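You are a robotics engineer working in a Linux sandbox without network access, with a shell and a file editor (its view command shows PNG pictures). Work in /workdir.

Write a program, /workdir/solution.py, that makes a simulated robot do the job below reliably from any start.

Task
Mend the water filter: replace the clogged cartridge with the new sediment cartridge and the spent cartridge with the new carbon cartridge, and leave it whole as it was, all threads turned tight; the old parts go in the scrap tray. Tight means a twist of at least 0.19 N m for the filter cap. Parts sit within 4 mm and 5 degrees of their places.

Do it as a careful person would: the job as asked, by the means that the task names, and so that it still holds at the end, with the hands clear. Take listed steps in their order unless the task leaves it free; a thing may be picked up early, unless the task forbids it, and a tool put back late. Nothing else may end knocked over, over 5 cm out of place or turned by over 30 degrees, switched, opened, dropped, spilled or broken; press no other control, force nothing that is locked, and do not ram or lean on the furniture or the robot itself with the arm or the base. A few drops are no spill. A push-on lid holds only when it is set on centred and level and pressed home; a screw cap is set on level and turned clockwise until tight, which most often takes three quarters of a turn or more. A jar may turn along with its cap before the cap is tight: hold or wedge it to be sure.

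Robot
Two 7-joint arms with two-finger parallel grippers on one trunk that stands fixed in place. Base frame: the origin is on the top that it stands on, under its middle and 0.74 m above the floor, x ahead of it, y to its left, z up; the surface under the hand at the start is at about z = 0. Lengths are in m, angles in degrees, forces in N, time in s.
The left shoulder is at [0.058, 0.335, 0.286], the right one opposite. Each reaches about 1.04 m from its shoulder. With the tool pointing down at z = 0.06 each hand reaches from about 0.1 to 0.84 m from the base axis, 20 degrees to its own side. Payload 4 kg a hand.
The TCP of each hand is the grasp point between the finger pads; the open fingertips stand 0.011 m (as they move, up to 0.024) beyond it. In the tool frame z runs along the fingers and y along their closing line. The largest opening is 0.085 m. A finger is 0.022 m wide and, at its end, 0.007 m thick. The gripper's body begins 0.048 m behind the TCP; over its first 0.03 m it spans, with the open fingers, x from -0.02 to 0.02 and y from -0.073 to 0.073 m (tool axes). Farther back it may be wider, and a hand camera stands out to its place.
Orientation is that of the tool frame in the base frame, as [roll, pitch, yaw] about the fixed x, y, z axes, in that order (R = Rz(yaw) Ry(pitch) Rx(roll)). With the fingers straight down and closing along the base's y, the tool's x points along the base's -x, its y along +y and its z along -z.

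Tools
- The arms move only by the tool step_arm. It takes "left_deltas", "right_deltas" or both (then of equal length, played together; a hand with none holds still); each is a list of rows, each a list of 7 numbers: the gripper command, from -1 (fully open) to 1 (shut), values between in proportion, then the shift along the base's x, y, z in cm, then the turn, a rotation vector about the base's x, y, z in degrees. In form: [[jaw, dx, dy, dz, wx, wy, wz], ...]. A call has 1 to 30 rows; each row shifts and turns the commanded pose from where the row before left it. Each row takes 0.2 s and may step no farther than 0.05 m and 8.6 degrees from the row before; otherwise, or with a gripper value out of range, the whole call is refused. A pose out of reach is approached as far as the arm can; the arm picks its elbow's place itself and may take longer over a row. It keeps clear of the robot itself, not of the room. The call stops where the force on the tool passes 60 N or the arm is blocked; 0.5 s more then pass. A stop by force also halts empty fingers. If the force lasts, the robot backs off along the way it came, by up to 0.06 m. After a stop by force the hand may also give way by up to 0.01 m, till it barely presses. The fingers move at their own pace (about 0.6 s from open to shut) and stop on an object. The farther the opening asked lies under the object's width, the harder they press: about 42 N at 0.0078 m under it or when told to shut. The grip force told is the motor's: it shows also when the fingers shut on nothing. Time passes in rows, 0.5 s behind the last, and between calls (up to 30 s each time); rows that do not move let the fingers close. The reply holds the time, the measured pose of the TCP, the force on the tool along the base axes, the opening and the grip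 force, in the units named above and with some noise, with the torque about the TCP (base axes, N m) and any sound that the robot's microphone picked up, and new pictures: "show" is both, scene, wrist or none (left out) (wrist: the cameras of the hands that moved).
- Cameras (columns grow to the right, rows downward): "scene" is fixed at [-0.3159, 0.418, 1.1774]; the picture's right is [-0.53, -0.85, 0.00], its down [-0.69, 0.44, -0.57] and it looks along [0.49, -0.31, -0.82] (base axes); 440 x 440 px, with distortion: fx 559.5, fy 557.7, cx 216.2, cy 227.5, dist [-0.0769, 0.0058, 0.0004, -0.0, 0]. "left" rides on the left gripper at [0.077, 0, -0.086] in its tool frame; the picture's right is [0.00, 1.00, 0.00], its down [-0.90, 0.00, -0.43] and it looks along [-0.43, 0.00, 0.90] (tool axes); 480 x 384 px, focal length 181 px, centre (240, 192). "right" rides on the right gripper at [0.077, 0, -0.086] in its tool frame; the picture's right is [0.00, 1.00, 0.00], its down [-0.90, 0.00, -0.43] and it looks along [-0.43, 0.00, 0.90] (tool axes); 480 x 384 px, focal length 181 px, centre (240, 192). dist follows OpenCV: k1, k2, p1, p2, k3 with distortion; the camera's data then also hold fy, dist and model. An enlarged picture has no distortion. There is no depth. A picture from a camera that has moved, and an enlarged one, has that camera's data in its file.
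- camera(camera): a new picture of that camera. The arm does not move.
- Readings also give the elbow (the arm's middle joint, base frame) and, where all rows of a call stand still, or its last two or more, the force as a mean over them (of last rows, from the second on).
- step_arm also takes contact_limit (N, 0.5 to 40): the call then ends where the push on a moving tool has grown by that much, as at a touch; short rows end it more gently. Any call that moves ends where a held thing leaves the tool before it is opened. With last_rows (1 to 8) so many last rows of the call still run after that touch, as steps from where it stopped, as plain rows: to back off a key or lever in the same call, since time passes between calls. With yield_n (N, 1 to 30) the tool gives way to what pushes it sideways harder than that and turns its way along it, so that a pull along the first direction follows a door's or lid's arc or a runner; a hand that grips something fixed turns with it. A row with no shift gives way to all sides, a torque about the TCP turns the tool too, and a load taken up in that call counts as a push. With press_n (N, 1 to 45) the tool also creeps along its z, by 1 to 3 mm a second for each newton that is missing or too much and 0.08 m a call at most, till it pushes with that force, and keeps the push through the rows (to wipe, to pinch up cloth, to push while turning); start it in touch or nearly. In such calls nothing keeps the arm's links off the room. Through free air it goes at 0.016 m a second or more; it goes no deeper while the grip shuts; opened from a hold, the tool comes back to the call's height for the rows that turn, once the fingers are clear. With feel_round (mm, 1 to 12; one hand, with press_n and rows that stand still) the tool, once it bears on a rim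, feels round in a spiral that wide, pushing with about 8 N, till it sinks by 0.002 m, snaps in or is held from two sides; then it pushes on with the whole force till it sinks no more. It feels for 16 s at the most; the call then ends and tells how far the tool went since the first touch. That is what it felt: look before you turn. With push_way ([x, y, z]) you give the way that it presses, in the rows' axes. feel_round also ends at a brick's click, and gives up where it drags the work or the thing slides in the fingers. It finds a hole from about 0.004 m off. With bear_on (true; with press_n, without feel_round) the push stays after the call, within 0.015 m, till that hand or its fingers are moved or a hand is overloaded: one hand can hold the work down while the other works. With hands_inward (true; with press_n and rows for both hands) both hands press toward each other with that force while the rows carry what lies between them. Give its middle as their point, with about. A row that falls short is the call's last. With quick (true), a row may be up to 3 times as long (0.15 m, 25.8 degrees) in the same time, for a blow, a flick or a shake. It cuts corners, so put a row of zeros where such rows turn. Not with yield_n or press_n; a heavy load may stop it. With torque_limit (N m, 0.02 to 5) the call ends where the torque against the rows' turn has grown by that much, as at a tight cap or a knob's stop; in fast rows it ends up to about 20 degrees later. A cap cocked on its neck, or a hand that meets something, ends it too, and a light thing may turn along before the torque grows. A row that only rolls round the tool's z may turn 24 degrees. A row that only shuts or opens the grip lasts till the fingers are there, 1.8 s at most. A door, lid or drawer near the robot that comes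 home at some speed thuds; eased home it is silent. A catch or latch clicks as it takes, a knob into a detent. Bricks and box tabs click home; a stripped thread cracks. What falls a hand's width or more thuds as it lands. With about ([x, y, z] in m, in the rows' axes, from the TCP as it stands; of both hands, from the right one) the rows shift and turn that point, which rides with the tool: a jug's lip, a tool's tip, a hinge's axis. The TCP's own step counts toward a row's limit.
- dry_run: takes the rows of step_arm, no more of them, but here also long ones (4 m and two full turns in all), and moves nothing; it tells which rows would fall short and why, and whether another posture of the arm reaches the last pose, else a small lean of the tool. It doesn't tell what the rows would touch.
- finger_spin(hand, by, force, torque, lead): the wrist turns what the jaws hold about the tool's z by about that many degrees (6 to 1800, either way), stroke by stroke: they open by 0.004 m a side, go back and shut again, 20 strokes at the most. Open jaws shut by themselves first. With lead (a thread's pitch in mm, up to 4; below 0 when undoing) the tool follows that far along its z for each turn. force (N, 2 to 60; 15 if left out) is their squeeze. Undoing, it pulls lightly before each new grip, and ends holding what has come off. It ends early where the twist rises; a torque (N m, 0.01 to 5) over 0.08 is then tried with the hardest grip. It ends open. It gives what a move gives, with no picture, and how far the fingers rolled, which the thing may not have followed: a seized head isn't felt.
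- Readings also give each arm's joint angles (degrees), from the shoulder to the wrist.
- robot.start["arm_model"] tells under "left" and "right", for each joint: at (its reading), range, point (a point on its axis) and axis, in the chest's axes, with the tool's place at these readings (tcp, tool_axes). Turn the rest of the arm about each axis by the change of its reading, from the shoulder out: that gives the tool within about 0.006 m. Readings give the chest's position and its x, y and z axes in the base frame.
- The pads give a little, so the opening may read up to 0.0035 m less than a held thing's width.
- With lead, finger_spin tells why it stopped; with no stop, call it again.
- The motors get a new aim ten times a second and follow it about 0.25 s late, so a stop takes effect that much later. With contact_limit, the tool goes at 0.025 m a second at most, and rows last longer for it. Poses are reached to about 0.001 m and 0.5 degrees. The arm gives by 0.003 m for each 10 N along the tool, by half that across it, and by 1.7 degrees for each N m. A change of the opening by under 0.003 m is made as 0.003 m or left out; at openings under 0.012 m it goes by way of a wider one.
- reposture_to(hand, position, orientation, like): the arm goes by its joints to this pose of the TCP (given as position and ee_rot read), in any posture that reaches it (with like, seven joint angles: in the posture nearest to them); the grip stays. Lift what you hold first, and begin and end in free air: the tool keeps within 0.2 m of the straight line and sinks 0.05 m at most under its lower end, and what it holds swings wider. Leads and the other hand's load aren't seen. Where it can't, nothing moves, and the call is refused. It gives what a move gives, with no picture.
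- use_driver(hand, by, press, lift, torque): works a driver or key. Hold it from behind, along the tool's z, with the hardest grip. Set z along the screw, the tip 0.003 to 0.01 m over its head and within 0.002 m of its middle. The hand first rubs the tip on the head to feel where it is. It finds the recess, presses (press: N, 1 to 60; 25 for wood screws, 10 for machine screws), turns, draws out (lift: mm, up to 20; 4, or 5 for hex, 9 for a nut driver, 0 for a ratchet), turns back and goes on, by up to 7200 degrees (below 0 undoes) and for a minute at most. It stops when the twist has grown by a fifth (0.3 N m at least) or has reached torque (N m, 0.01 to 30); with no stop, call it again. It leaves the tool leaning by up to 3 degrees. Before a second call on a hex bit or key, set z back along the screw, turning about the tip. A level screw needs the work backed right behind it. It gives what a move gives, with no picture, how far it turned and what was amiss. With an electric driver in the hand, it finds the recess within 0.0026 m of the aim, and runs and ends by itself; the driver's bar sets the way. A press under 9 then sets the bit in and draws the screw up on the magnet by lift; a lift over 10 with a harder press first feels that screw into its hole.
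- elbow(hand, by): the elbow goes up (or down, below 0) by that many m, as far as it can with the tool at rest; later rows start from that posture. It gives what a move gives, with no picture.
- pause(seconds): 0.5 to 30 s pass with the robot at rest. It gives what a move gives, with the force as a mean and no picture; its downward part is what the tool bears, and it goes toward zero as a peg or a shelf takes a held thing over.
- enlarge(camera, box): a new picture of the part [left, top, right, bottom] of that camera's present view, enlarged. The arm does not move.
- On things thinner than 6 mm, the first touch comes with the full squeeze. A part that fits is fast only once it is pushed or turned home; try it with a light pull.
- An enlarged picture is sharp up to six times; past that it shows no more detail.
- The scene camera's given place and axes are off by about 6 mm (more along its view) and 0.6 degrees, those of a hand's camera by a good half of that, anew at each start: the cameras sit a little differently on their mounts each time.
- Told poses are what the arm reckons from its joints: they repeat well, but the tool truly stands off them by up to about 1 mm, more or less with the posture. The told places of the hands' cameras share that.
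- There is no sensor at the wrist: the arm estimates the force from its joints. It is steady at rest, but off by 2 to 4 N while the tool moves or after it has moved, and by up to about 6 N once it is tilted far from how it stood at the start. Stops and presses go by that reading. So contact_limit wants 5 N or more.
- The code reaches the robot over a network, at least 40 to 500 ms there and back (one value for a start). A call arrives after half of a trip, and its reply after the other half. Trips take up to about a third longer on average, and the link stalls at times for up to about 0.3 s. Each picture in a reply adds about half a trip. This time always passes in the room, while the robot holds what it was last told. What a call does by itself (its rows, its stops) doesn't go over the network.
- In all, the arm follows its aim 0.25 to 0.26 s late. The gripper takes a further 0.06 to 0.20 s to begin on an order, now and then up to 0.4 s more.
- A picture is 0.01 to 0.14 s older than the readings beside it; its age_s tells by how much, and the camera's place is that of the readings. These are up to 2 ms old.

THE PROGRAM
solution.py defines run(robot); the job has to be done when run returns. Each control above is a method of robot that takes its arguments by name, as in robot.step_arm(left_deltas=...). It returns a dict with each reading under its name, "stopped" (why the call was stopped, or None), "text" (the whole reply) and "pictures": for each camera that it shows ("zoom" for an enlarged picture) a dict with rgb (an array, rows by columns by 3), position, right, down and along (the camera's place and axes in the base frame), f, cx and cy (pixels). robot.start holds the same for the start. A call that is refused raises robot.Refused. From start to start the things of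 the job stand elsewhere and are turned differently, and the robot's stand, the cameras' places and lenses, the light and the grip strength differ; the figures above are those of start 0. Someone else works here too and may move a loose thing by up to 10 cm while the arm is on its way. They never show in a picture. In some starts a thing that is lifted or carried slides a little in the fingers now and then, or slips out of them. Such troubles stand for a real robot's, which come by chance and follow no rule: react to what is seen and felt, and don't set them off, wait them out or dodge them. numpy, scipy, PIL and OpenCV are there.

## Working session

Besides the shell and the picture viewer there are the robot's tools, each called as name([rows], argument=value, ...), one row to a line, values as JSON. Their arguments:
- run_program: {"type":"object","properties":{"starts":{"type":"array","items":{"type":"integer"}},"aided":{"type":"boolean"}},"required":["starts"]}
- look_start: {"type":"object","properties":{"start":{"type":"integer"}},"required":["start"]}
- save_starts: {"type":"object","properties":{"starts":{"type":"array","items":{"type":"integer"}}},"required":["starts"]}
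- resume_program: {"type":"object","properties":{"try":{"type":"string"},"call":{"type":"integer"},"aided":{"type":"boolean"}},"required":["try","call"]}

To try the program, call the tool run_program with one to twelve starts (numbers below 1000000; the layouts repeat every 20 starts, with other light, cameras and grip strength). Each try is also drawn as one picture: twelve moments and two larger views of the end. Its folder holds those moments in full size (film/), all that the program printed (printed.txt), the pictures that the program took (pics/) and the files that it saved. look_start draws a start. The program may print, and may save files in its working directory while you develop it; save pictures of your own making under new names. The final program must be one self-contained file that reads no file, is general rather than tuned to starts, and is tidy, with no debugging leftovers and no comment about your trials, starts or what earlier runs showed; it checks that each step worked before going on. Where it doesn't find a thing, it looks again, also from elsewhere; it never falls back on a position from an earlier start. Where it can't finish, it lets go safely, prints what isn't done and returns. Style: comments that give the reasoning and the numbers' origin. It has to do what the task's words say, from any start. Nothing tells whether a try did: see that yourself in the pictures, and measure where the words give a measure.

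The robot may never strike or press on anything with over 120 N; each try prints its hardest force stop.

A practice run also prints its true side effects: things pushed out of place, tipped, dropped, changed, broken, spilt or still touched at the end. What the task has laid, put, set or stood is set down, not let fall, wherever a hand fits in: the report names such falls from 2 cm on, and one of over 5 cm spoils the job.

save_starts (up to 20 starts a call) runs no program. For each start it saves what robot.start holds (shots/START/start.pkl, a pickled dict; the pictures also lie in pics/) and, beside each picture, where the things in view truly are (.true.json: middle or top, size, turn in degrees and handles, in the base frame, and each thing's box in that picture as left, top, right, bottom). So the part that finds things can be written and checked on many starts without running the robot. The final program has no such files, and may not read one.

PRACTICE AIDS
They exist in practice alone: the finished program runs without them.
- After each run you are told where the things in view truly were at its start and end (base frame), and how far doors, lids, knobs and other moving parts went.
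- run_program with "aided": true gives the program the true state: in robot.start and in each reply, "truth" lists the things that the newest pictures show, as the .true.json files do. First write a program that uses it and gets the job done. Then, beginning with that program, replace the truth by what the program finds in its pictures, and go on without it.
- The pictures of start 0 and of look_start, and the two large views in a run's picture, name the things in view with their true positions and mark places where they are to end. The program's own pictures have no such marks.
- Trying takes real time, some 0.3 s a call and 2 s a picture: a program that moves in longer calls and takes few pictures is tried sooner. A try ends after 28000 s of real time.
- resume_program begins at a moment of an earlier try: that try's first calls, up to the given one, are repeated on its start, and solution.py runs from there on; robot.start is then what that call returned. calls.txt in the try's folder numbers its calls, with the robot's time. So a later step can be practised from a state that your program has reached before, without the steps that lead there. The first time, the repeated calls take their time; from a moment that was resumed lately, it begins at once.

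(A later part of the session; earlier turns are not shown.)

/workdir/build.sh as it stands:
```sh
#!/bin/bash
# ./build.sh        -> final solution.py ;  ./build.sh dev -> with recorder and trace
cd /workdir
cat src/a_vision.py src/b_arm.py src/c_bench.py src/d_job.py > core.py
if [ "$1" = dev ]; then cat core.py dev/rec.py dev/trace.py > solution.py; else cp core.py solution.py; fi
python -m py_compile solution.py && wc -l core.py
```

```bash
cd /workdir && cat src/c_bench.py
```

```text
# ------------------------------------------------------------------------------------------------------------- bench

# The robot's fixed parts as columns. The mast leans backward from its foot.
MAST = np.array([[0, 0, 0.06, 0, 0.11], [-0.09, 0, 0.115, 0, 1]])
ROBOT = np.vstack([MAST, grid([0.06], [0.33, -0.33], [0.06], [0], [0.35])])
GOOD_FIT = 0.62     # a part that is there has edges under 0.7 of its outline or more
FAINT_FIT = 0.48    # what is clear or white against the plate has them under 0.6; a wrong place under up to 0.38
MOVED = 0.13        # somebody may move a thing by 0.1 m; the rest is for the error of its last place


def table(step):
    """Points all over the table, as far as the arms reach."""
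    return grid(np.arange(0, 0.8, step), span(0.7, step), [0])


def disc(centre, radius):
    return np.vstack([ring(centre, UP, share * radius, 12)[0] for share in (0.3, 0.65, 1)])


class Bench:
    """What stands where, as the pictures have shown it."""

    def __init__(self):
        # The leaflet comes first: until it is known, a corner of it looks like the filter's plate.
        self.leaflet, self.filter, self.tray = self.fixtures = [make_leaflet(), make_filter(), make_tray()]
        self.caps = [Part('first cap', ('blue',)), Part('second cap', ('blue',))]
        self.old = [Part('clogged cartridge', ('brown',), 0.0005, is_old=True),
                    Part('spent cartridge', ('grey', 'white', 'olive'), 0.0005, is_old=True)]
        self.new = [Part('sediment cartridge', ('white',), 0.0002),
                    Part('carbon cartridge', ('black', 'coal', 'green'), 0.0006)]
        self.parts = self.caps + self.old + self.new
        # The caps and old cartridges are found with the filter. Which old one is which shows once it is open.
        for housing, (cap, old) in enumerate(zip(self.caps, self.old)):
            for part, height in ((cap, CAP_HOME), (old, SEATED)):
                part.housing, part.centre, part.lost, part.measured = housing, height * UP, False, True
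        self.cells = table(0.02)
        self.bare = np.zeros(len(self.cells), bool)     # the cells where wood was seen last
        self.table = np.zeros((2, 2))       # its least and its greatest x and y, as far as it has been seen

    def housing(self, number):
        return self.filter.placed(HOUSINGS)[number]

    def move_filter(self, pose):
        self.filter.pose, self.filter.lost = pose, False
        for part in self.parts:
            if part.housing is not None:
                part.centre = at_height(self.housing(part.housing), part.centre[2])

    def fix_housing(self, number, place):
        """One housing has been measured; the filter then points from there to where the other was."""
        housings = self.filter.placed(HOUSINGS)
        housings[number] = at_height(place, 0)
        yaw = bearing(housings[0] - housings[1]) - 90
        self.move_filter(at_height(housings[number] - turn(yaw * UP) @ HOUSINGS[number], yaw))

    def housings_under(self, part):
        """The free housings that a part may have dropped into or onto. The hand goes on by up to 8 cm after a slip."""
        taken = [other.housing for other in self.parts if other.is_cap == part.is_cap]
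        return [number for number in (0, 1) if number not in taken and apart(part.centre, self.housing(number)) < 0.08]

    def loose_beside(self, part):
        """The other loose parts within a hand's width of it, the nearest first."""
        loose = [it for it in self.parts if it is not part and it.housing is None and not it.lost]
        return sorted((it for it in loose if apart(it.centre, part.centre) < 0.13),
                      key=lambda it: apart(it.centre, part.centre))

    def in_tray(self, points):
        return self.tray.within(points, TRAY_HALF - 0.015)

    def on_plate(self, points):
        return self.filter.within(points, PLATE_HALF, PLATE_AHEAD)

    def restings(self, part, places):
        """The poses in which a part may rest at these places, as (centres, axes): standing, and lying."""
        heights = TRAY_FLOOR * self.in_tray(places) + PLATE_TOP * self.on_plate(places)
        grounds = np.column_stack([places[:, :2], heights])
        ways = turn(np.outer(range(0, 180, 15), UP)) @ [1.0, 0, 0]
        return [(grounds + part.half * UP, UP),
                (np.repeat(grounds + part.radius * UP, len(ways), 0), np.tile(ways, (len(places), 1)))]

    def columns(self, without=None):
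        """The room that the known things take, the robot aside."""
        things = self.fixtures + [part for part in self.parts if part.housing is None or not self.filter.lost]
        return np.vstack([np.empty((0, 5))] + [it.columns() for it in things if not it.lost and it is not without])

    def free_places(self, part, near):
        """Places on bare table where a hand has room round the part, the nearest first."""
        places = self.cells[self.bare & (self.cells[:, 0] > 0.17) & (apart(self.cells[:, None], ROBOT).min(1) > 0.2)]
        places = places[np.argsort(apart(places, near))]
        # Besides the room for the fingers, 5 cm to anything that is not wood keeps it off the table's edge.
        places = places[apart(places[:, None], self.cells[~self.bare]).min(1) > 0.05]
        spheres = np.column_stack([places, np.full(len(places), part.radius)])
        return places[gaps(spheres, np.vstack([self.columns(part), ROBOT])) > 0.06]

    def tray_places(self):
        """Toward the tray's corners, which leaves the hand room for a second cartridge."""
        return self.tray.placed(np.vstack([grid([out, -out], [-out, out], [TRAY_FLOOR]) for out in (0.045, 0.06)]))

    def room_at_sides(self, spheres):
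        """How near the spheres come to the mast, or to the wall that may stand at the table's far edge."""
        return min(gaps(spheres, MAST).min(), self.table[1, 0] - np.max(spheres[:, 0] + spheres[:, 3]))

    def update(self, view, skipped=()):
        """Takes from a wide picture whatever it tells, but nothing about the skipped parts."""
        self.measure_table(view)
        for fixture in self.fixtures:
            view.cover(np.vstack([self.columns(fixture), ROBOT]), 0.004)
            self.track_fixture(fixture, view)
        for part in self.parts:
            # A cartridge seen through a housing must not pass for a loose one, so the filter has to be known.
            if part.housing is None and part not in skipped and not self.filter.lost:
                self.cover_others(view, part)
                self.track_part(part, view)
        view.cover(np.vstack([self.columns(), ROBOT]), 0.008)
        wood, seen = view.share(('wood',), self.cells[:, None])
        self.bare[seen > 0] = wood[seen > 0] > 0

    def measure_table(self, view):
        wooden = np.sort(self.cells[view.share(('wood',), self.cells[:, None])[0] > 0, :2], axis=0)
        if len(wooden) > 10:        # a few cells may be strays
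            self.table = np.array([np.minimum(self.table[0], wooden[4]), np.maximum(self.table[1], wooden[-5])])

    def track_fixture(self, fixture, view):
        """In the right place the likeness is about 0.8 or more, and it drops by 0.3 for each centimetre."""
        present = 0 if fixture.lost else fixture.likeness(view, fixture.pose)
        gain = 0.25 if fixture is self.filter else 0.1      # the filter's place is measured better by its housings
        if not present < 1 - gain:
            return
        places = self.cells if fixture.lost else self.cells[apart(self.cells, fixture.pose) < MOVED]
        likeness, pose = fixture.search(view, (places[:, None] + np.outer(fixture.turns, UP)).reshape(-1, 3))
        if likeness < max(present + gain, 0.65):
            return
        if fixture is not self.filter:
            fixture.pose, fixture.lost = pose, False
        elif self.is_filter(view, pose):
            self.move_filter(pose)

    def is_filter(self, view, pose):
        """Whether a white patch is the filter in a new place. A lost one is known by the caps that are on, or else by
        being near where it was."""
        feet = self.filter.placed(HOUSINGS, pose)
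        if not self.filter.lost:    # glare on the table widens the patch by up to a centimetre
            return apart(feet, self.filter.placed(HOUSINGS)).max() > 0.015
        tops = [disc(at_height(feet[cap.housing], cap.centre[2] + cap.half / 2), CAP_RADIUS / 2)
                for cap in self.caps if cap.housing is not None and not cap.lost]
        if not tops:
            return apart(pose, self.filter.pose) < MOVED
        return np.min(view.share(('blue',), np.array(tops))) > 0.7

    def cover_others(self, view, part):
        """Leaves in sight where the part may be. It can be told from the plate and the tray unless it is white."""
        columns = np.vstack([self.columns(part), ROBOT])
        view.cover(columns[(columns[:, 4] > TRAY_RIM) | ('white' in part.colours)], 0.008)

    def track_part(self, part, view):
        """In the right place the likeness is over 0.7. An old cartridge shows too little colour from above."""
        present = 0 if part.lost else part.likeness(view, part.centre, part.axis)
        if not present < (0.3 if part.measured else 0.75) or part.is_old and not part.lost:
            return
        places = table(0.008)
        places = places[np.all((places[:, :2] >= self.table[0]) & (places[:, :2] <= self.table[1]), 1)]
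        if not part.lost:
            places = places[apart(places, part.centre) < MOVED]
        standing, lying = self.restings(part, places)
        found = [part.search(view, *standing)]
        if part.centre is not None and (part.lost or part.lying):
            # It may have fallen. Seen aslant, standing and lying look alike, and standing is the likelier.
            likeness, centre, axis = part.search(view, *lying)
            found.append((likeness - 0.05, centre, axis))
        likeness, centre, axis = max(found, key=lambda result: result[0])
        if likeness > max(present + 0.15, 0.6):
            part.centre, part.axis, part.lost, part.measured = centre, axis, False, False

    def measure_mouth(self, number, zoom, held):
        """Measures an open housing past the held part. Tells whether it was there."""
        foot, reach, hidden = self.housing(number), 0.014, held.columns()
        zoom.cover(hidden, 0.0015)
        for part in self.parts:
            # A cartridge in it has far stronger edges than clear plastic. The housing is within its play.
            if part.housing == number:
                quality, centre, _ = part.fit(zoom, reach)
                if quality < FAINT_FIT:
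                    return False
                foot, reach = at_height(centre, 0), BORE_RADIUS - CARTRIDGE_RADIUS
                zoom.cover(np.vstack([hidden, [*foot[:2], CARTRIDGE_RADIUS, NECK_TOP, SEATED_TOP]]), 0.0015)
        feet = foot + offsets(span(reach, 0.001), span(reach, 0.001), [0])
        quality, foot, _ = zoom.fit(mouth_outline, feet, UP, (0.002, 0.002, 0.0002))
        if quality > FAINT_FIT:
            self.fix_housing(number, foot)
        return quality > FAINT_FIT

    def examine(self, part, wide, zoom):
        """Settles how a loose part rests: as it is thought to, or standing or lying where its colours are."""
        self.cover_others(wide, part)
        places = part.centre + offsets(span(0.06, 0.005), span(0.06, 0.005), [0])
        poses = [(part.centre, part.axis)] + [part.search(wide, *poses)[1:] for poses in self.restings(part, places)]
        if part.is_cap:
            poses += [(centre, -axis) for centre, axis in poses[1:]]
        guesses = [copy(part) for _ in poses]
        for guess, pose in zip(guesses, poses):
            guess.centre, guess.axis = pose
        (quality, *pose), guess = max(((guess.fit(zoom, 0.01), guess) for guess in guesses), key=lambda x: x[0][0])
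        if quality < GOOD_FIT:
            part.lost = True
            return
        part.centre, part.axis = guess.centre, guess.axis
        part.settle(*pose)
        if part.is_cap and not part.lying:
            part.axis = -UP if part.open_upward(zoom) else UP
```

```bash
cd /workdir && sed -n 1,350p src/d_job.py
```

```text
# --------------------------------------------------------------------------------------------------------------- job

STROKE = 282            # twelve rows of 23.5 degrees, within the wrist's range
TIGHT = 0.4             # N m: twice the twist asked for, as the wrist's estimate of it is rough
LOOKOUT = 0.38          # a height over everything; a picture from there takes in 0.45 by 1.1 m
VIEWPOINTS = [(0.28, 0.15), (0.28, -0.15), (0.35, 0.42), (0.35, -0.42), (0.5, 0.2), (0.5, -0.2), (0.18, 0.0),
              (0.2, 0.56), (0.2, -0.56)]
TURNS = [0] + [side * angle for angle in range(20, 121, 20) for side in (1, -1)]    # of the wrist, the least first

Way = namedtuple('Way', 'arm pose opening')


def carrying_height(part):
    """The TCP's height at which the fingers and their load pass over the housings."""
    return 0.32 if part and not part.is_cap else 0.24


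def just_clear(part):
    """An opening that leaves 7 mm on each side of the part."""
    return 2 * part.radius + 0.014


def grasp_pose(part, axes):
    """A standing cap is taken just over its middle, a cartridge by the end that stands out of a housing. What lies is
    taken square on, high enough for the fingers to clear the table, and by a leaning hand at the same places."""
    if not part.lying:
        return Pose(part.centre + (0.006 if part.is_cap else part.half - 0.002) * UP, axes)
    across = np.cross(UP, part.axis)
    axes = turn(swing(axes[:, 1], np.sign(across @ axes[:, 1]) * across)) @ axes
    toward_wrist = -(part.axis @ axes[:, 2]) * part.axis    # about 0.7 long at the full lean
    point = part.centre + (0.009 if part.is_cap else 0.068) * toward_wrist
    return Pose(point + max(0, FINGER_REACH + 0.002 - part.radius) * UP, axes)


def tilt_left(part, axes):
    """How far from upright the part has to be put down from this grasp."""
    return abs(resting(part.axis_in(axes))[0])


def serves(arm, places):
    """Whether the arm can lower a part onto one of these places."""
    return any(all(arm.reaches(Pose(at_height(place, z), tool_axes(arm.heading(place)))) for z in (0.125, 0.32))
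               for place in places)


class Job:
    def __init__(self, robot):
        self.robot = robot
        self.bench = Bench()
        self.arms = [Arm(robot, 'left'), Arm(robot, 'right')]
        self.homes = [0, 1]     # the housings of the clogged and of the spent cartridge
        self.searches = 0
        self.chosen, self.troubled = [], []     # the ways that were chosen, and those that ended in trouble

    # Getting about

    def cross(self, arm, goal):
        """Straight up, across at the lowest height that clears everything by 2 cm, and straight down. It may pass
        the mast and the wall about as closely as it does at its ends. Tells whether there was such a way."""
        columns = self.bench.columns(arm.held)
        for height in np.arange(carrying_height(arm.held), 0.5, 0.03):
            start, end = (level_with(pose, max(pose.position[2], height)) for pose in (arm.aim, goal))
            swept = [arm.spheres(pose, arm.opening) for pose in arm.path(start, end, 0.03)]
            sides = [self.bench.room_at_sides(spheres) for spheres in swept]
            if (arm.reaches(end, most_roll=160) and min(sides) > min(0.025, sides[0], sides[-1]) - 0.005
                    and gaps(np.vstack(swept), np.vstack([columns, ROBOT[:1]])).min() > 0.02):
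                arm.move(start)
                arm.move(end, step=0.03 if arm.held else 0.045)
                arm.move(goal)
                return True
        return False

    def go(self, arm, goal):
        """Directly, or else with 6 cm more room to the wall at its ends and by the open middle of its own side."""
        middle = np.array([0.35, 0.25 * arm.sign, LOOKOUT])
        first, last = (moved(pose, [-0.06, 0, 0]) for pose in (arm.aim, goal))
        detours = [level_with(pose, max(pose.position[2], carrying_height(arm.held)))
                   for pose in (first, Pose(middle, tool_axes(arm.heading(middle))), last)]
        while not self.cross(arm, goal):
            if not detours:
                raise Trouble(f'the {arm.side} arm has no free way')
            self.cross(arm, detours.pop(0))

    def straighten(self, arm, outward):
        """Takes the hand to 0.4 m from its shoulder, turned so far to its own side, and there the arm into its plainest
        posture: the elbow up and nothing wound."""
        yaw = float(arm.sign * outward)
        place = at_height(arm.shoulder + turn(yaw * UP) @ [0.4, 0, 0], LOOKOUT)
        self.go(arm, Pose(place, tool_axes(yaw)))
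        arm.command('reposture_to', position=place.tolist(), orientation=[180, 0, yaw],
                    like=[-outward, 12, 0, 78, 0, 90, 0])

    def unwind(self, arm):
        """On the side that takes the first joint away from its end."""
        self.straighten(arm, 35 if arm.winding > 0 else -35)

    def park(self, arm):
        """Out of the other arm's way."""
        if not arm.parked:
            if arm.needs_unwinding:
                self.unwind(arm)
            self.straighten(arm, 52)
            arm.parked = True

    def travel(self, arm, goal):
        for other in self.arms:
            if other is not arm:
                self.park(other)
        if not arm.needs_unwinding:
            self.go(arm, goal)
        if arm.needs_unwinding:
            self.unwind(arm)
            self.go(arm, goal)

    def choose(self, ways, part=None, loaded=False):
        """The first of these ways that leaves the hand 2 cm of room, or else the one with the most, or None. The arm
        has to reach it from above. A way that has ended in trouble before is the last resort."""
        columns = np.vstack([self.bench.columns(part), ROBOT])
        best, most = None, -0.002       # the spheres and columns are a little larger than the things
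        for way in ways:
            arm, pose, opening = way
            if not (arm.reaches(pose) and arm.reaches(level_with(pose, max(pose.position[2], carrying_height(part))))):
                continue
            hand = arm.spheres(pose, opening) if loaded else hand_spheres(pose, opening)
            # The housing that the hand works at is no obstacle, nor is the plate round it.
            worked_at = (apart(columns, pose.position) < 0.045) & (pose.position[2] > NECK_TOP)
            room = min(gaps(hand, columns[~worked_at]).min(), self.bench.room_at_sides(hand))
            if any(arm is old.arm and apart(pose.position, old.pose.position) < 0.01
                   and np.allclose(pose.axes, old.pose.axes, atol=0.1) for old in self.troubled):
                room = min(room, 0)
            if room > most:
                best, most = way, room
            if room > 0.02:
                break
        self.chosen = [best] if best else []
        return best

    def effort(self, arm, place):
        """In degrees of the wrist's turn: one for each centimetre of reach, and 20 for changing arms."""
        return 100 * apart(place, arm.shoulder) + 20 * arm.parked

    # Looking

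    def look(self, arm, skipped=None):
        view = arm.view()
        self.bench.update(view, [skipped, *(other.held for other in self.arms)])
        return view

    def look_round(self, things, near=None):
        """From one viewpoint after another, till these things are seen. Each search begins with another turn of
        the camera, so that a wrong find is not made twice."""
        places = VIEWPOINTS if near is None else sorted([near[:2], *VIEWPOINTS], key=partial(apart, near))
        self.searches += 1
        for yaw, place in product(np.roll([70, -70, 0], self.searches), places):
            if not any(thing.lost for thing in things):
                return
            arms = sorted(self.arms, key=lambda arm: self.effort(arm, place))
            way = self.choose(Way(arm, Pose(at_height(place, LOOKOUT), tool_axes(yaw)), WIDE_OPEN) for arm in arms)
            if way:
                self.travel(way.arm, way.pose)
                self.look(way.arm)

    def locate(self, thing, last):
        if thing.lost:
            self.look_round([thing], last)
        if thing.lost:
            raise Trouble(f'the {thing.name} is not to be seen')

    def find(self, part):
        """Makes sure that it is known where the part is and how it rests."""
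        bench = self.bench
        self.locate(bench.filter, bench.filter.pose)
        last = part.centre
        for number in bench.housings_under(part) if part.lost and last is not None else []:
            part.centre = at_height(bench.housing(number), CAP_SET_ON if part.is_cap else SEATED)
            part.axis, part.housing, part.lost = UP, number, False
            with suppress(Trouble):
                self.hover(part)
                return
            part.centre, part.housing, part.lost = last, None, True
        self.locate(part, last)
        if not part.measured:
            self.examine(part)

    def examine(self, part):
        """Takes a close look at a part whose colours alone have been seen, or that has just been let go."""
        arms = sorted(self.arms, key=lambda arm: self.effort(arm, part.centre))
        place = at_height(part.centre, carrying_height(None))
        way = self.choose((Way(arm, Pose(place, tool_axes(arm.heading(place) + by, lean)), WIDE_OPEN)
                           for lean, arm, by in product(LEANS, arms, TURNS)), part)
        if not way:
            part.lost = True
            raise Trouble(f'no hand can get at the {part.name}')
        self.travel(way.arm, way.pose)
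        if part.housing is not None:
            self.sight(way.arm, part)
            return
        wide = self.look(way.arm)
        zoom = way.arm.enlarge(wide, ring(part.centre, UP, part.half + part.radius + 0.03, 12)[0])
        self.bench.examine(part, wide, zoom)
        if part.lost:
            raise Trouble(f'the {part.name} is not where it seemed to be')

    def sight(self, arm, part, rise=0.0003):
        """Measures a part that the hand is over. Its height is known to about `rise`. Returns the height seen."""
        expected, housed = part.centre, part.housing is not None
        wide = self.look(arm, part)
        if apart(part.centre, expected) > 0.025:
            raise Trouble('the filter is not where it was')
        quality, centre, axis = part.fit(arm.enlarge(wide, part.surround(0.018)), 0.014, rise)
        if quality < GOOD_FIT:
            if housed and part.measured:
                self.bench.filter.lost = True
            else:
                part.housing, part.lost, part.measured = None, True, False
            raise Trouble(f'the {part.name} is not where it was')
        # A cartridge has play in its housing, a cap has next to none.
        if housed and (part.is_cap or apart(centre, self.bench.housing(part.housing)) > 0.004):
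            self.bench.fix_housing(part.housing, centre)
        part.settle(centre, axis)
        return centre[2]

    def check_grip(self, arm, wide):
        """Measures whether the held part has slid or swung between the pads. The jaws leave it no other way."""
        part, tool, closing = arm.held, arm.pose.position, arm.pose.axes[:, 1]
        zoom, fits = arm.enlarge(wide, part.surround(0.015)), []
        for swings, tilt in (([0], 0), (span(9, 1.5), 2)):
            steps = offsets(np.arange(-16, 7) * 0.0015, span(0.003, 0.0015), swings)
            swung = turn(steps[:, 2:] * closing)
            centres = tool + swung @ (part.centre - tool) + steps[:, :1] * UP + steps[:, 1:2] * np.cross(UP, closing)
            fits.append(zoom.fit(part.outline, centres, swung @ part.axis, (0.002,) * 3, tilt))
        # A swing has to explain the picture clearly better, and under 2.5 mm is within what the picture can tell.
        has_swung = fits[1][0] > fits[0][0] + 0.1
        quality, centre, axis = fits[1] if has_swung else fits[0]
        if quality > GOOD_FIT and (has_swung or np.linalg.norm(centre - part.centre) > 0.0025):
            part.centre, part.axis = centre, axis
            arm.hold(part)

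    def sight_mouth(self, arm, number, wide):
        mouth = ring(at_height(self.bench.housing(number), NECK_TOP), UP, COLLAR_RADIUS + 0.016, 12)[0]
        if not self.bench.measure_mouth(number, arm.enlarge(wide, mouth), arm.held):
            self.bench.filter.lost = True
            raise Trouble('the housing is not where it was')

    # Taking

    def grasps(self, part, destinations=()):
        """The ways to take a part, the best first. A lean is worse than any turn of the wrist; worse still is an arm
        that has to hand the part on, and worst a grasp that cannot set it upright."""
        ways = []
        for arm in self.arms:
            heading = arm.heading(part.centre)
            effort = sum(self.effort(arm, place) for place in [part.centre, *destinations[:1]])
            effort += 450 * (not serves(arm, destinations))
            turns = wrapped(bearing(part.axis) - heading + np.array([0, 180])) if part.lying else TURNS
            for by, lean in product(turns, LEANS):
                pose = grasp_pose(part, tool_axes(heading + by, lean))
                cost = effort + abs(by) + 10 * abs(lean) + 12 * tilt_left(part, pose.axes)
                ways += [(cost, Way(arm, pose, WIDE_OPEN)), (cost + 140, Way(arm, pose, just_clear(part)))]
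        return [way for _, way in sorted(ways, key=lambda pair: pair[0])]

    def hover(self, part, ways=None):
        """Brings a hand over the part, turned as it will take it, and measures the part. Returns the way chosen."""
        way = self.choose(ways or self.grasps(part), part)
        if not way:
            part.doubt()
            raise Trouble(f'no hand can get at the {part.name}')
        # At 0.19 the fingers are over anything that stands on the table.
        self.travel(way.arm, level_with(way.pose, max(way.pose.position[2] + 0.06, 0.19)))
        self.sight(way.arm, part)
        return way

    def reach_for(self, part, ways):
        """Brings open fingers round the part. Returns the arm."""
        arm, grasp, opening = self.hover(part, ways)
        grasp = grasp_pose(part, grasp.axes)
        arm.open_to(opening)
        arm.move(level_with(grasp, arm.aim.position[2]))
        # It feels its way for as long as a finger may land on the part.
        arm.move(raised(grasp, 0.06))
        if arm.feel(-0.06, step=0.005):
            part.doubt()
            raise Trouble(f'the fingers met something on their way to the {part.name}')
        # It may have been moved meanwhile. Between wide open fingers it shows well enough to measure it again.
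        if part.upright and opening == WIDE_OPEN:
            self.sight(arm, part)
            grasp = grasp_pose(part, grasp.axes)
            if apart(grasp.position, arm.aim.position) > 0.008:
                raise Trouble(f'the {part.name} is not where it was')
            arm.move(grasp)
        return arm

    @staticmethod
    def squeeze(arm, part):
        arm.open_to(0)
        if not arm.grips(part):
            part.doubt()
            raise Trouble(f'the fingers missed the {part.name}')

    def pick(self, part, destinations):
        self.find(part)
        arm = self.reach_for(part, self.grasps(part, destinations))
        self.squeeze(arm, part)
        housing = part.housing
        arm.hold(part)
        if housing is not None and arm.tug():
            arm.held, part.housing, part.centre = None, housing, at_height(part.centre, SEATED)
            raise Trouble(f'the {part.name} is stuck')
        arm.move(level_with(arm.aim, carrying_height(part)), step=0.025)
        return arm

    def roll_clear(self, part):
        """Rolls a lying part 13 mm toward its more open side, under the fingertips. They go twice as far, so it passes
        under 13 of their 22 mm of width."""
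        across, columns = np.cross(UP, part.axis), np.vstack([self.bench.columns(part), ROBOT])
        spine = part.centre + np.outer([0, 0.7, -0.7], part.half * part.axis)
        toward = max(across, -across, key=lambda to: gaps(np.column_stack([spine + 0.03 * to, [0] * 3]), columns).min())
        # A lean away from the obstacle gives the wrist room; with much more of it the fingertips slide off.
        ways = [Way(arm, Pose(point - (part.radius + FINGER_REACH) * axes[:, 2] - 0.0065 * toward, axes), 0.015)
                for axes in (tool_axes(bearing(side * toward), side * lean) for lean, side in product((0, 7), (1, -1)))
                for point, arm in product(spine, self.arms)]
        ends = (self.choose([Way(arm, moved(pose, 0.026 * toward), opening)], part) for arm, pose, opening in ways)
        way = self.choose(compress(ways, ends), part)
        if not way:
            raise Trouble(f'no hand can get at the {part.name}')
        arm, pose, opening = way
        self.travel(arm, level_with(pose, carrying_height(None)))
        arm.open_to(opening)
        arm.move(raised(pose, 0.015))
        part.doubt()
        if arm.feel(-0.025):
            arm.follow([moved(arm.aim, by * toward) for by in np.linspace(0, 0.026, 10)], press_n=7)
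            arm.move(raised(arm.aim, 0.008), step=0.002)    # a quick lift would flick it
        self.withdraw(arm)

    def make_room(self, part):
        """Where no hand can get at a part, a loose part next to it is put further away, or else it is rolled clear."""
        for _ in range(4):
            self.find(part)
            if self.choose(self.grasps(part), part):
                return
            beside = [other for other in self.bench.loose_beside(part) if self.choose(self.grasps(other), other)]
            if beside:
                away = [part.centre + 0.25 * unit(beside[0].centre - part.centre)]
                self.set_aside(self.pick(beside[0], away), away)
            elif part.lying:
                self.roll_clear(part)

    def fetch(self, part, destinations):
        """Ends with the part in a hand that can put it at one of the destinations. Where a grasp is no good for that,
```

```bash
cd /workdir && sed -n 350,680p src/d_job.py
```

```text
        """Ends with the part in a hand that can put it at one of the destinations. Where a grasp is no good for that,
        the part is put on the table, as upright as can be, and taken again."""
        for _ in range(5):
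            self.make_room(part)
            arm = self.pick(part, destinations)
            tilt, lean = resting(arm.grip[1])
            if serves(arm, destinations) and tilt == 0 and abs(lean) < 35:
                return arm
            self.set_aside(arm, destinations)
        raise Trouble(f'the {part.name} cannot be brought to its place')

    # Putting

    def can_be_righted(self, arm, pose):
        """Whether the held part, put down at this pose, is upright or will be more so after the next grasp."""
        tilt, later = tilt_left(arm.held, arm.pose.axes), copy(arm.held)
        later.centre, later.axis = pose.position + pose.axes @ arm.grip[0], pose.axes @ arm.grip[1]
        way = tilt and self.choose(self.grasps(later), arm.held)
        return not tilt or way and tilt_left(later, way.pose.axes) < tilt

    def carry(self, arm, centres):
        """Brings the held part over the first of these places for its middle that the hand can get at, and 35 mm
        back from there, so that it does not hide the place from the camera. Returns the place."""
        poses = (arm.placing(centre, arm.heading(centre) + by) for centre, by in product(centres, TURNS))
        way = self.choose((Way(arm, pose, just_clear(arm.held)) for pose in poses
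                           if arm.reaches(pose) and self.can_be_righted(arm, pose)), arm.held, loaded=True)
        if not way:
            raise Trouble(f'there is no place for the {arm.held.name}')
        position, axes = way.pose
        back = -0.035 * np.cross(UP, axes[:, 1])
        hover = Pose(at_height(position + back, carrying_height(arm.held)), axes)
        self.travel(arm, hover if arm.reaches(hover) else level_with(way.pose, hover.position[2]))
        return position + axes @ arm.grip[0]

    @staticmethod
    def lower(arm, centre, clear, slack):
        """Lowers the held part till it touches, slowly from `clear` over its place. Tells whether it has come to rest
        there, less than `slack` too high."""
        pose = arm.placing(centre, yaw_and_lean(arm.aim.axes)[0])
        arm.move(level_with(pose, arm.aim.position[2]))
        arm.move(raised(pose, clear))
        touched = arm.feel(-clear - 0.008, step=0.005 if clear > 0.1 else 0.003)
        return touched and arm.held.centre[2] < centre[2] + slack

    @staticmethod
    def withdraw(arm):
        """Opens the fingers no more than they need, till they are over the things."""
        if not arm.asked_opening:
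            arm.open_to(arm.opening + 0.015)
        arm.move(level_with(arm.aim, max(arm.aim.position[2], carrying_height(None))))
        arm.open_to(WIDE_OPEN)

    def release(self, arm, height, housing=None):
        """Lets go of a part that rests with its middle at this height, and sees from above that it has stayed."""
        part, arm.held = arm.held, None
        part.centre = place = at_height(part.centre, height)
        part.settle(place, part.axis)
        part.housing, part.measured = housing, False
        self.withdraw(arm)
        self.find(part)
        if np.linalg.norm(part.centre - place) > 0.02:
            raise Trouble(f'the {part.name} did not stay where it was put')

    def set_down(self, arm, places, ground):
        """Puts the held part on the first of places() that is still free when it is seen from above."""
        part = arm.held
        for _ in range(4):
            up = (part.radius if abs(resting(arm.grip[1])[0]) == 90 else part.half) * UP
            centre = self.carry(arm, places() + up)
            wide = self.look(arm)
            wide.cover(part.columns(), 0.004)
            share, seen = wide.share((ground,), disc(centre - up, part.radius + 0.012))
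            if (share > 0.8 or seen < 0.2) and np.any(apart(places(), centre) < 0.012):
                self.check_grip(arm, wide)
                # It may yet slide in the fingers, by 25 mm at the most. What holds it up sooner is not the ground.
                if self.lower(arm, centre, 0.03, 0.027):
                    self.release(arm, centre[2])
                    return
            self.troubled += self.chosen
        raise Trouble(f'there is no free place for the {part.name}')

    def set_aside(self, arm, destinations=None):
        """On the table, best where an arm can take it on to a destination. If none is given, that is where it is."""
        destinations = [arm.aim.position] if destinations is None else destinations
        takers = [other for other in self.arms if serves(other, destinations)] or self.arms

        def places():
            free = self.bench.free_places(arm.held, destinations[0])
            return free[np.argsort([not any(serves(it, [place]) for it in takers) for place in free], kind='stable')]
        self.set_down(arm, places, 'wood')

    def seat(self, part, number):
        """Puts a cartridge into a housing or a cap onto it."""
        arm = self.fetch(part, [self.bench.housing(number)])
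        # How high its middle is to be, what it passes first, and how much higher it may stop: a cartridge that
        # has slid down in the fingers meets its seat early, but a cap 3 mm too high is on the neck's rim.
        height, first, slack = (CAP_SET_ON, SEATED_TOP, 0.003) if part.is_cap else (SEATED, NECK_TOP, 0.015)
        for _ in range(4):
            centre = self.carry(arm, [at_height(self.bench.housing(number), height)])
            wide = self.look(arm)
            if apart(self.bench.housing(number), centre) > 0.01:
                continue
            self.check_grip(arm, wide)
            self.sight_mouth(arm, number, wide)
            centre = at_height(self.bench.housing(number), height)
            # A cap that has slid in the fingers may have caught the thread all the same, and would lift the filter.
            if self.lower(arm, centre, first + part.half - height + 0.02, slack) or part.is_cap and arm.tug():
                self.release(arm, height, number)
                return
            self.troubled += self.chosen
        raise Trouble(f'the {part.name} does not go into its place')

    # Threads

    def reach_to_turn(self, cap, angle):
        """Brings open fingers round a cap, with the wrist ready to turn by this angle. Returns the arm."""
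        arms = sorted(self.arms, key=lambda arm: self.effort(arm, cap.centre))
        return self.reach_for(cap, [Way(arm, grasp_pose(cap, tool_axes(arm.heading(cap.centre) - angle / 2)), WIDE_OPEN)
                                    for arm in arms])

    @staticmethod
    def turn_back(arm, cap, angle):
        arm.open_to(just_clear(cap))
        if arm.roll(angle, grasp_pose(cap, arm.aim.axes).position[2] - arm.aim.position[2]):
            raise Trouble(f'the hand cannot turn round the {cap.name}')

    def unscrew(self, cap):
        """Ends with the cap in a hand, which follows the thread's rise so as not to lift the filter."""
        arm = self.reach_to_turn(cap, STROKE)
        housing, rise = cap.housing, PITCH * STROKE / 360
        for _ in range(8):
            self.squeeze(arm, cap)
            if arm.roll(STROKE, rise):
                raise Trouble(f'the {cap.name} does not turn')
            cap.centre = cap.centre + rise * UP
            if cap.centre[2] > CAP_SET_ON:
                arm.hold(cap)
                if not arm.feel(0.004, limit=7, step=0.002):    # a light pull, half the filter's weight
                    arm.move(raised(arm.aim, 0.045), step=0.01)
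                    return arm
                arm.held, cap.housing, cap.centre = None, housing, at_height(cap.centre, CAP_SET_ON)
            self.turn_back(arm, cap, -STROKE)
        raise Trouble(f'the {cap.name} does not come off')

    def screw_down(self, cap):
        """Long strokes under a light press bring it to 100 degrees short of home, short ones from there to tight."""
        arm = self.reach_to_turn(cap, -STROKE)
        left = (cap.centre[2] - CAP_HOME) / PITCH * 360 - 100
        while left > 0:
            angle = min(left, STROKE)
            self.squeeze(arm, cap)
            # The wrist's estimate wanders by 0.25 N m in a fast turn, so the limit is well over that.
            stopped = arm.roll(-angle, press_n=5, torque_limit=0.7)
            cap.centre, left = cap.centre - PITCH * angle / 360 * UP, 0 if stopped else left - angle
            if left:
                self.turn_back(arm, cap, angle)
        spins = (arm.command('finger_spin', by=300, force=15, torque=TIGHT, lead=1000 * PITCH) for _ in range(4))
        tight = any('rose to the torque' in (reply['stopped'] or '') for reply in spins)
        arm.open_to(WIDE_OPEN)
        arm.move(raised(arm.aim, 0.06))
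        # A cap that is cocked on its thread gets tight too, but up to 9 mm too high.
        cap.centre = at_height(cap.centre, CAP_HOME)
        height = self.sight(arm, cap, rise=0.008)
        cap.centre = at_height(cap.centre, np.clip(height, CAP_HOME, CAP_SET_ON))
        if not tight or height > CAP_HOME + 0.004:
            self.take_off(cap)
            raise Trouble(f'the {cap.name} did not get both tight and home')

    # The steps. Each goes on from whatever state it finds.

    def survey(self):
        bench = self.bench
        for arm in self.arms:
            bench.update(View(self.robot.start['pictures'][arm.side], arm.mount, arm.opening))
        self.look_round(bench.fixtures + bench.new)
        for thing in [bench.filter, bench.tray] + bench.new:
            self.locate(thing, None)

    def calibrate(self, arm):
        """The camera's told place is off by more than the parts' play. Seen from three sides and two heights, a
        closed cap has to stay in one place, and that gives the camera's true one."""
        bench = self.bench
        self.locate(bench.filter, bench.filter.pose)
        cap = min(bench.caps, key=lambda cap: (not serves(arm, [cap.centre]), apart(cap.centre, arm.shoulder)))
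        arm.mount, sightings = np.zeros(6), []
        for turned, height in ((100, 0.33), (-20, 0.21), (-140, 0.21)):
            self.travel(arm, Pose(at_height(cap.centre, height), tool_axes(arm.heading(cap.centre) + turned)))
            wide = self.look(arm)
            wide.cover(ROBOT, 0)
            bench.fix_housing(cap.housing, cap.search(wide, *cap.nearby(0.03, 0.004))[1])
            zoom = arm.enlarge(wide, cap.surround(0.015))
            quality, centre, _ = zoom.fit(cap.outline, *cap.nearby(0.008, 0.001, 0.012), (0.004, 0.004, 0.006))
            if quality < GOOD_FIT:
                bench.filter.lost = True
                raise Trouble(f'the {cap.name} is not where it was')
            sightings.append((zoom, centre))
        arm.mount, place = camera_mount(sightings)
        bench.fix_housing(cap.housing, place)

    def take_off(self, cap):
        self.find(cap)
        if cap.housing is not None:
            self.set_aside(self.unscrew(cap))

    def tell_apart(self):
        """The clogged cartridge is brown and the spent one olive: the redder top is the clogged one's."""
        redness = []
        for part in self.bench.old:
            self.find(part)
            view = self.hover(part, self.grasps(part, self.bench.tray_places())).arm.view()
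            top = ring(at_height(part.centre, SEATED_TOP), UP, (HOLE_RADIUS + CARTRIDGE_RADIUS) / 2, 24)[0]
            redness.append(np.median(view.sample(view.tints, view.project(top))[0][:, 0]))
        if abs(redness[0] - redness[1]) < 0.1:      # they differ by about 0.26
            raise Trouble('the old cartridges look alike')
        if redness[0] < redness[1]:
            clogged, spent = self.bench.old
            clogged.housing, spent.housing, clogged.centre, spent.centre = 1, 0, spent.centre, clogged.centre
            self.homes.reverse()

    def scrap(self, part):
        bench = self.bench
        self.locate(bench.tray, bench.tray.pose)
        self.find(part)
        if part.housing is not None or not bench.in_tray(part.centre):
            arm = self.fetch(part, bench.tray_places())
            try:
                self.set_down(arm, bench.tray_places, 'red')
            except Trouble:
                bench.tray.lost = True      # it may have been moved
                raise

    def put_in(self, part):
        number = self.homes[self.bench.new.index(part)]
        self.find(part)
        if part.housing != number:
            self.seat(part, number)

    def put_on(self, cap):
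        self.find(cap)
        if cap.centre[2] > CAP_SET_ON - 0.001:      # it has dropped onto a housing, maybe askew
            self.take_off(cap)
        if cap.housing is None:
            self.seat(cap, self.bench.caps.index(cap))
        self.screw_down(cap)

    def inspect(self):
        """The old cartridges are the only loose things left, and so the only ones that may have gone astray."""
        for part in self.bench.old:
            part.measured = False
            self.scrap(part)

    def clear_away(self):
        for arm in self.arms:
            self.park(arm)

    def steps(self):
        bench = self.bench
        return [('find the things', self.survey),
                *((f'calibrate the {arm.side} camera', partial(self.calibrate, arm)) for arm in self.arms[::-1]),
                *((f'measure the {part.name}', partial(self.find, part)) for part in bench.new),
                *((f'take off the {cap.name}', partial(self.take_off, cap)) for cap in bench.caps),
                ('tell the old cartridges apart', self.tell_apart),
                *((f'scrap the {part.name}', partial(self.scrap, part)) for part in bench.old),
                *((f'put in the {part.name}', partial(self.put_in, part)) for part in bench.new),
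                *((f'screw on the {cap.name}', partial(self.put_on, cap)) for cap in bench.caps),
                ('check the scrap tray', self.inspect),
                ('take the hands away', self.clear_away)]

    def back_off(self):
        """After trouble: ends with both hands empty, open and over the things."""
        for arm in self.arms:
            if arm.held:
                self.set_aside(arm)
            elif not arm.parked:
                self.withdraw(arm)

    def let_go(self):
        """Where there is no better place for a held part, it is put on whatever is under it."""
        for arm in self.arms:
            if arm.held:
                arm.feel(FINGER_REACH - arm.aim.position[2], step=0.005)
                arm.held = None
        self.back_off()

    def attempt(self, name, step, tries=10):
        for count in range(tries):
            try:
                if count:
                    self.back_off()
                step()
                return True
            except (Trouble, self.robot.Refused) as trouble:
                print(f'Trying to {name}: {trouble}.')
                self.troubled += self.chosen
        return False


def camera_mount(sightings):
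    """The camera's shift and turn, and the cap's place, that best explain where views without them saw a closed cap."""
    def misses(numbers):
        # The mount is off by about 4 mm and 0.4 degrees. A fit is good to 0.4 mm across its view and 1.5 mm along it.
        result = [numbers[:6] / np.repeat([0.004, 0.4], 3)]
        for view, centre in sightings:
            seen = (centre - view.eye) @ view.axes
            told = (at_height(numbers[6:], CAP_HOME) - view.eye) @ view.axes
            miss = (told - numbers[:3]) @ turn(numbers[3:6]) - seen
            along = dot(miss, unit(seen))
            result += [(miss - along * unit(seen)) / 0.0004, along / 0.0015]
        return np.concatenate(result)

    best = least_squares(misses, np.append(np.zeros(6), sightings[-1][1][:2]), x_scale='jac')
    if best.cost > 15:      # half the sum of squares; it is about 4 if nothing has moved
        raise Trouble('the filter has moved between the pictures')
    return best.x[:6], best.x[6:]


def run(robot):
    job = Job(robot)
    steps = job.steps()
    for done, (name, step) in enumerate(steps):
        if not job.attempt(name, step):
            if not job.attempt('put down what is held', job.back_off, 2):
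                with suppress(Trouble, robot.Refused):
                    job.let_go()
            job.attempt('take the hands away', job.clear_away, 2)
            print('Not done: ' + ', '.join(name for name, _ in steps[done:]) + '.')
            return
    print('The filter is mended.')
```

```bash
cd /workdir && ./build.sh dev && cat dev/rec.py dev/trace.py && cat dev/tr.sh && ls
```

```text
1647 core.py
import pickle as _pk, cv2 as _cv
class Rec:
    """development only: logs every picture with truth and readings"""
    def __init__(s,robot):
        s.r=robot; s.start=robot.start; s.Refused=robot.Refused; s.tag='start'; s.n=0; s.last=robot.start
        s.f=open('log.pkl','wb'); s.put(robot.start,'start')
    def put(s,r,name):
        if 'left_position' in r: s.last=r
        for k,p in r.get('pictures',{}).items():
            q=dict(p); q['rgb']=None; 
            q['png']=_cv.imencode('.webp',p['rgb'][...,::-1],[_cv.IMWRITE_WEBP_QUALITY,101])[1]
            _pk.dump(dict(n=s.n,tag=s.tag,cam=k if k!='zoom' else s.cam,zoom=k=='zoom',pic=q,truth=r.get('truth'),read={a:b for a,b in s.last.items() if a not in('pictures','text','truth','arm_model')}),s.f)
        s.f.flush()
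    def __getattr__(s,name):
        def f(**kw):
            s.cam=kw.get('camera'); r=getattr(s.r,name)(**kw); s.n+=1; s.put(r,name); return r
        return f

# ---- development only
import time as _time, traceback as _tb
np.set_printoptions(precision=4, suppress=True, linewidth=200)
_run = run
_T = open('trace.txt', 'w') if __name__ != 'offline' else None
def _log(*a):
    print(*a, file=_T); _T.flush()
def _mm(v): return np.round(np.asarray(v) * 1000, 1).tolist()
def _truth(rec, part):
    name = 'filter cap' if part.is_cap else part.name
    ts = [t for t in (rec.truth or []) if t['name'] == name and 'centre' in t]
    if not ts or part.centre is None: return ''
    t = min(ts, key=lambda t: np.linalg.norm(np.array(t['centre']) - part.centre))
    return 'err %s tilt %s' % (_mm(part.centre - t['centre']), t.get('tilt'))
def run(robot):
    rec = Rec(robot); rec.truth = robot.start.get('truth')
    def now(): return '%6.1f #%d' % (rec.last['time_s'], rec.n)
    put = rec.put
    def put2(r, name):
        put(r, name)
        if r.get('truth') and name == 'camera': rec.truth = r['truth']
        if name not in ('camera', 'enlarge'):
            ex = {k: r[k] for k in ('heard', 'fingers rolled') if k in r}
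            s = rec.side
            _log(now(), '    ', name, s[0], r[s + '_position'], r[s + '_ee_rot'], 'F', r[s + '_wrist_force'], 'Tz', r[s + '_ft_torque'][2], 'op', r[s + '_opening'], np.round(r[s + '_joint angles']).astype(int).tolist(), (r['stopped'] or '')[:150], ex or '')
            if 'heard' in r: print(now(), 'heard', r['heard'])
    rec.put = put2
    def wrap(cls, name, show=None):
        f = getattr(cls, name)
        if isinstance(cls.__dict__[name], staticmethod): f = (lambda h: lambda self, *a, **k: h(*a, **k))(f)
        def g(self, *a, **k):
            desc = ' '.join(getattr(x, 'name', None) or getattr(x, 'side', None) or '' for x in a)
            if cls is Job: _log(now(), name, desc); rec.tag = name + ' ' + desc
            r = f(self, *a, **k)
            if show: _log(now(), '  ->', name, desc, show(self, r, *a))
            return r
        setattr(cls, name, g)
    for n in 'make_room roll_clear unwind look_round examine hover reach_for pick carry release set_down seat unscrew screw_down back_off tell_apart'.split(): wrap(Job, n)
    wrap(Job, 'calibrate', lambda s, r, arm: arm.mount * [1000, 1000, 1000, 1, 1, 1])
    wrap(Job, 'sight', lambda s, r, arm, p: '%s z %.1f %s' % (_mm(p.centre), r * 1000, _truth(rec, p)))
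    wrap(Bench, 'examine', lambda s, r, p, *a: 'LOST' if p.lost else '%s %s %s' % (_mm(p.centre), p.axis, _truth(rec, p)))
    wrap(Job, 'check_grip', lambda s, r, arm, z: '%s %s %s' % (_mm(arm.grip[0]), arm.grip[1], _truth(rec, arm.held)))
    wrap(Job, 'sight_mouth', lambda s, r, arm, n, z: _mm(s.bench.housing(n)))
    wrap(Job, 'lower', lambda s, r, arm, c, *a: '%s %s' % (r, _mm(arm.held.centre[2] - c[2])))
    wrap(View, 'fit', lambda s, r, *a: 'q %.2f %s %s' % (r[0], _mm(r[1]), r[2]))
    upd = Bench.update
    def update(self, view, held=()):
        things = self.fixtures + self.parts
        def state(t): return (t.lost, None if getattr(t, 'pose', getattr(t, 'centre', None)) is None else tuple(getattr(t, 'pose', getattr(t, 'centre', None))))
        before = [state(t) for t in things]; t0 = _time.process_time(); upd(self, view, held)
        for t, b in zip(things, before):
            if state(t) != b and getattr(t, 'housing', None) is None:
                _log(now(), '  TRACK', t.name, np.array(b[1]) if b[1] else None, '->', np.array(state(t)[1]), (t.axis, _truth(rec, t)) if isinstance(t, Part) else '', 'cpu %.1f' % (_time.process_time() - t0))
    Bench.update = update
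    for n in ('follow', 'command'):
        def mk(f):
            def g(self, *a, **k):
                rec.side = self.side
                return f(self, *a, **k)
            return g
        setattr(Arm, n, mk(getattr(Arm, n)))
    att = Job.attempt
    def attempt(self, name, step, *a):
        _log(now(), '=====', name)
        def step2():
            try: step()
            except Trouble as t: _log(now(), '!!!!! TROUBLE', t); print(now(), end=' '); raise
        return att(self, name, step2, *a)
    Job.attempt = attempt
    try: _run(rec)
    except Exception: print(_tb.format_exc()[-1500:])
    print('end', now())
#!/bin/bash
# tr.sh run from to [pattern-to-drop]
grep -v "${4:-zzzz}" /workdir/runs/$1/trace.txt | awk -v a=$2 -v b=$3 '$1>=a && $1<=b' | sed -E 's/ Tz [-0-9.]+//; s/stopped in row ([0-9]+).*force on the tool changed.*/TOUCH \1/; s/ +/ /g' | cut -c1-175
__pycache__
build.sh
core.py
dev
list.py
pics
runs
shots
solution.py
src
start0
```

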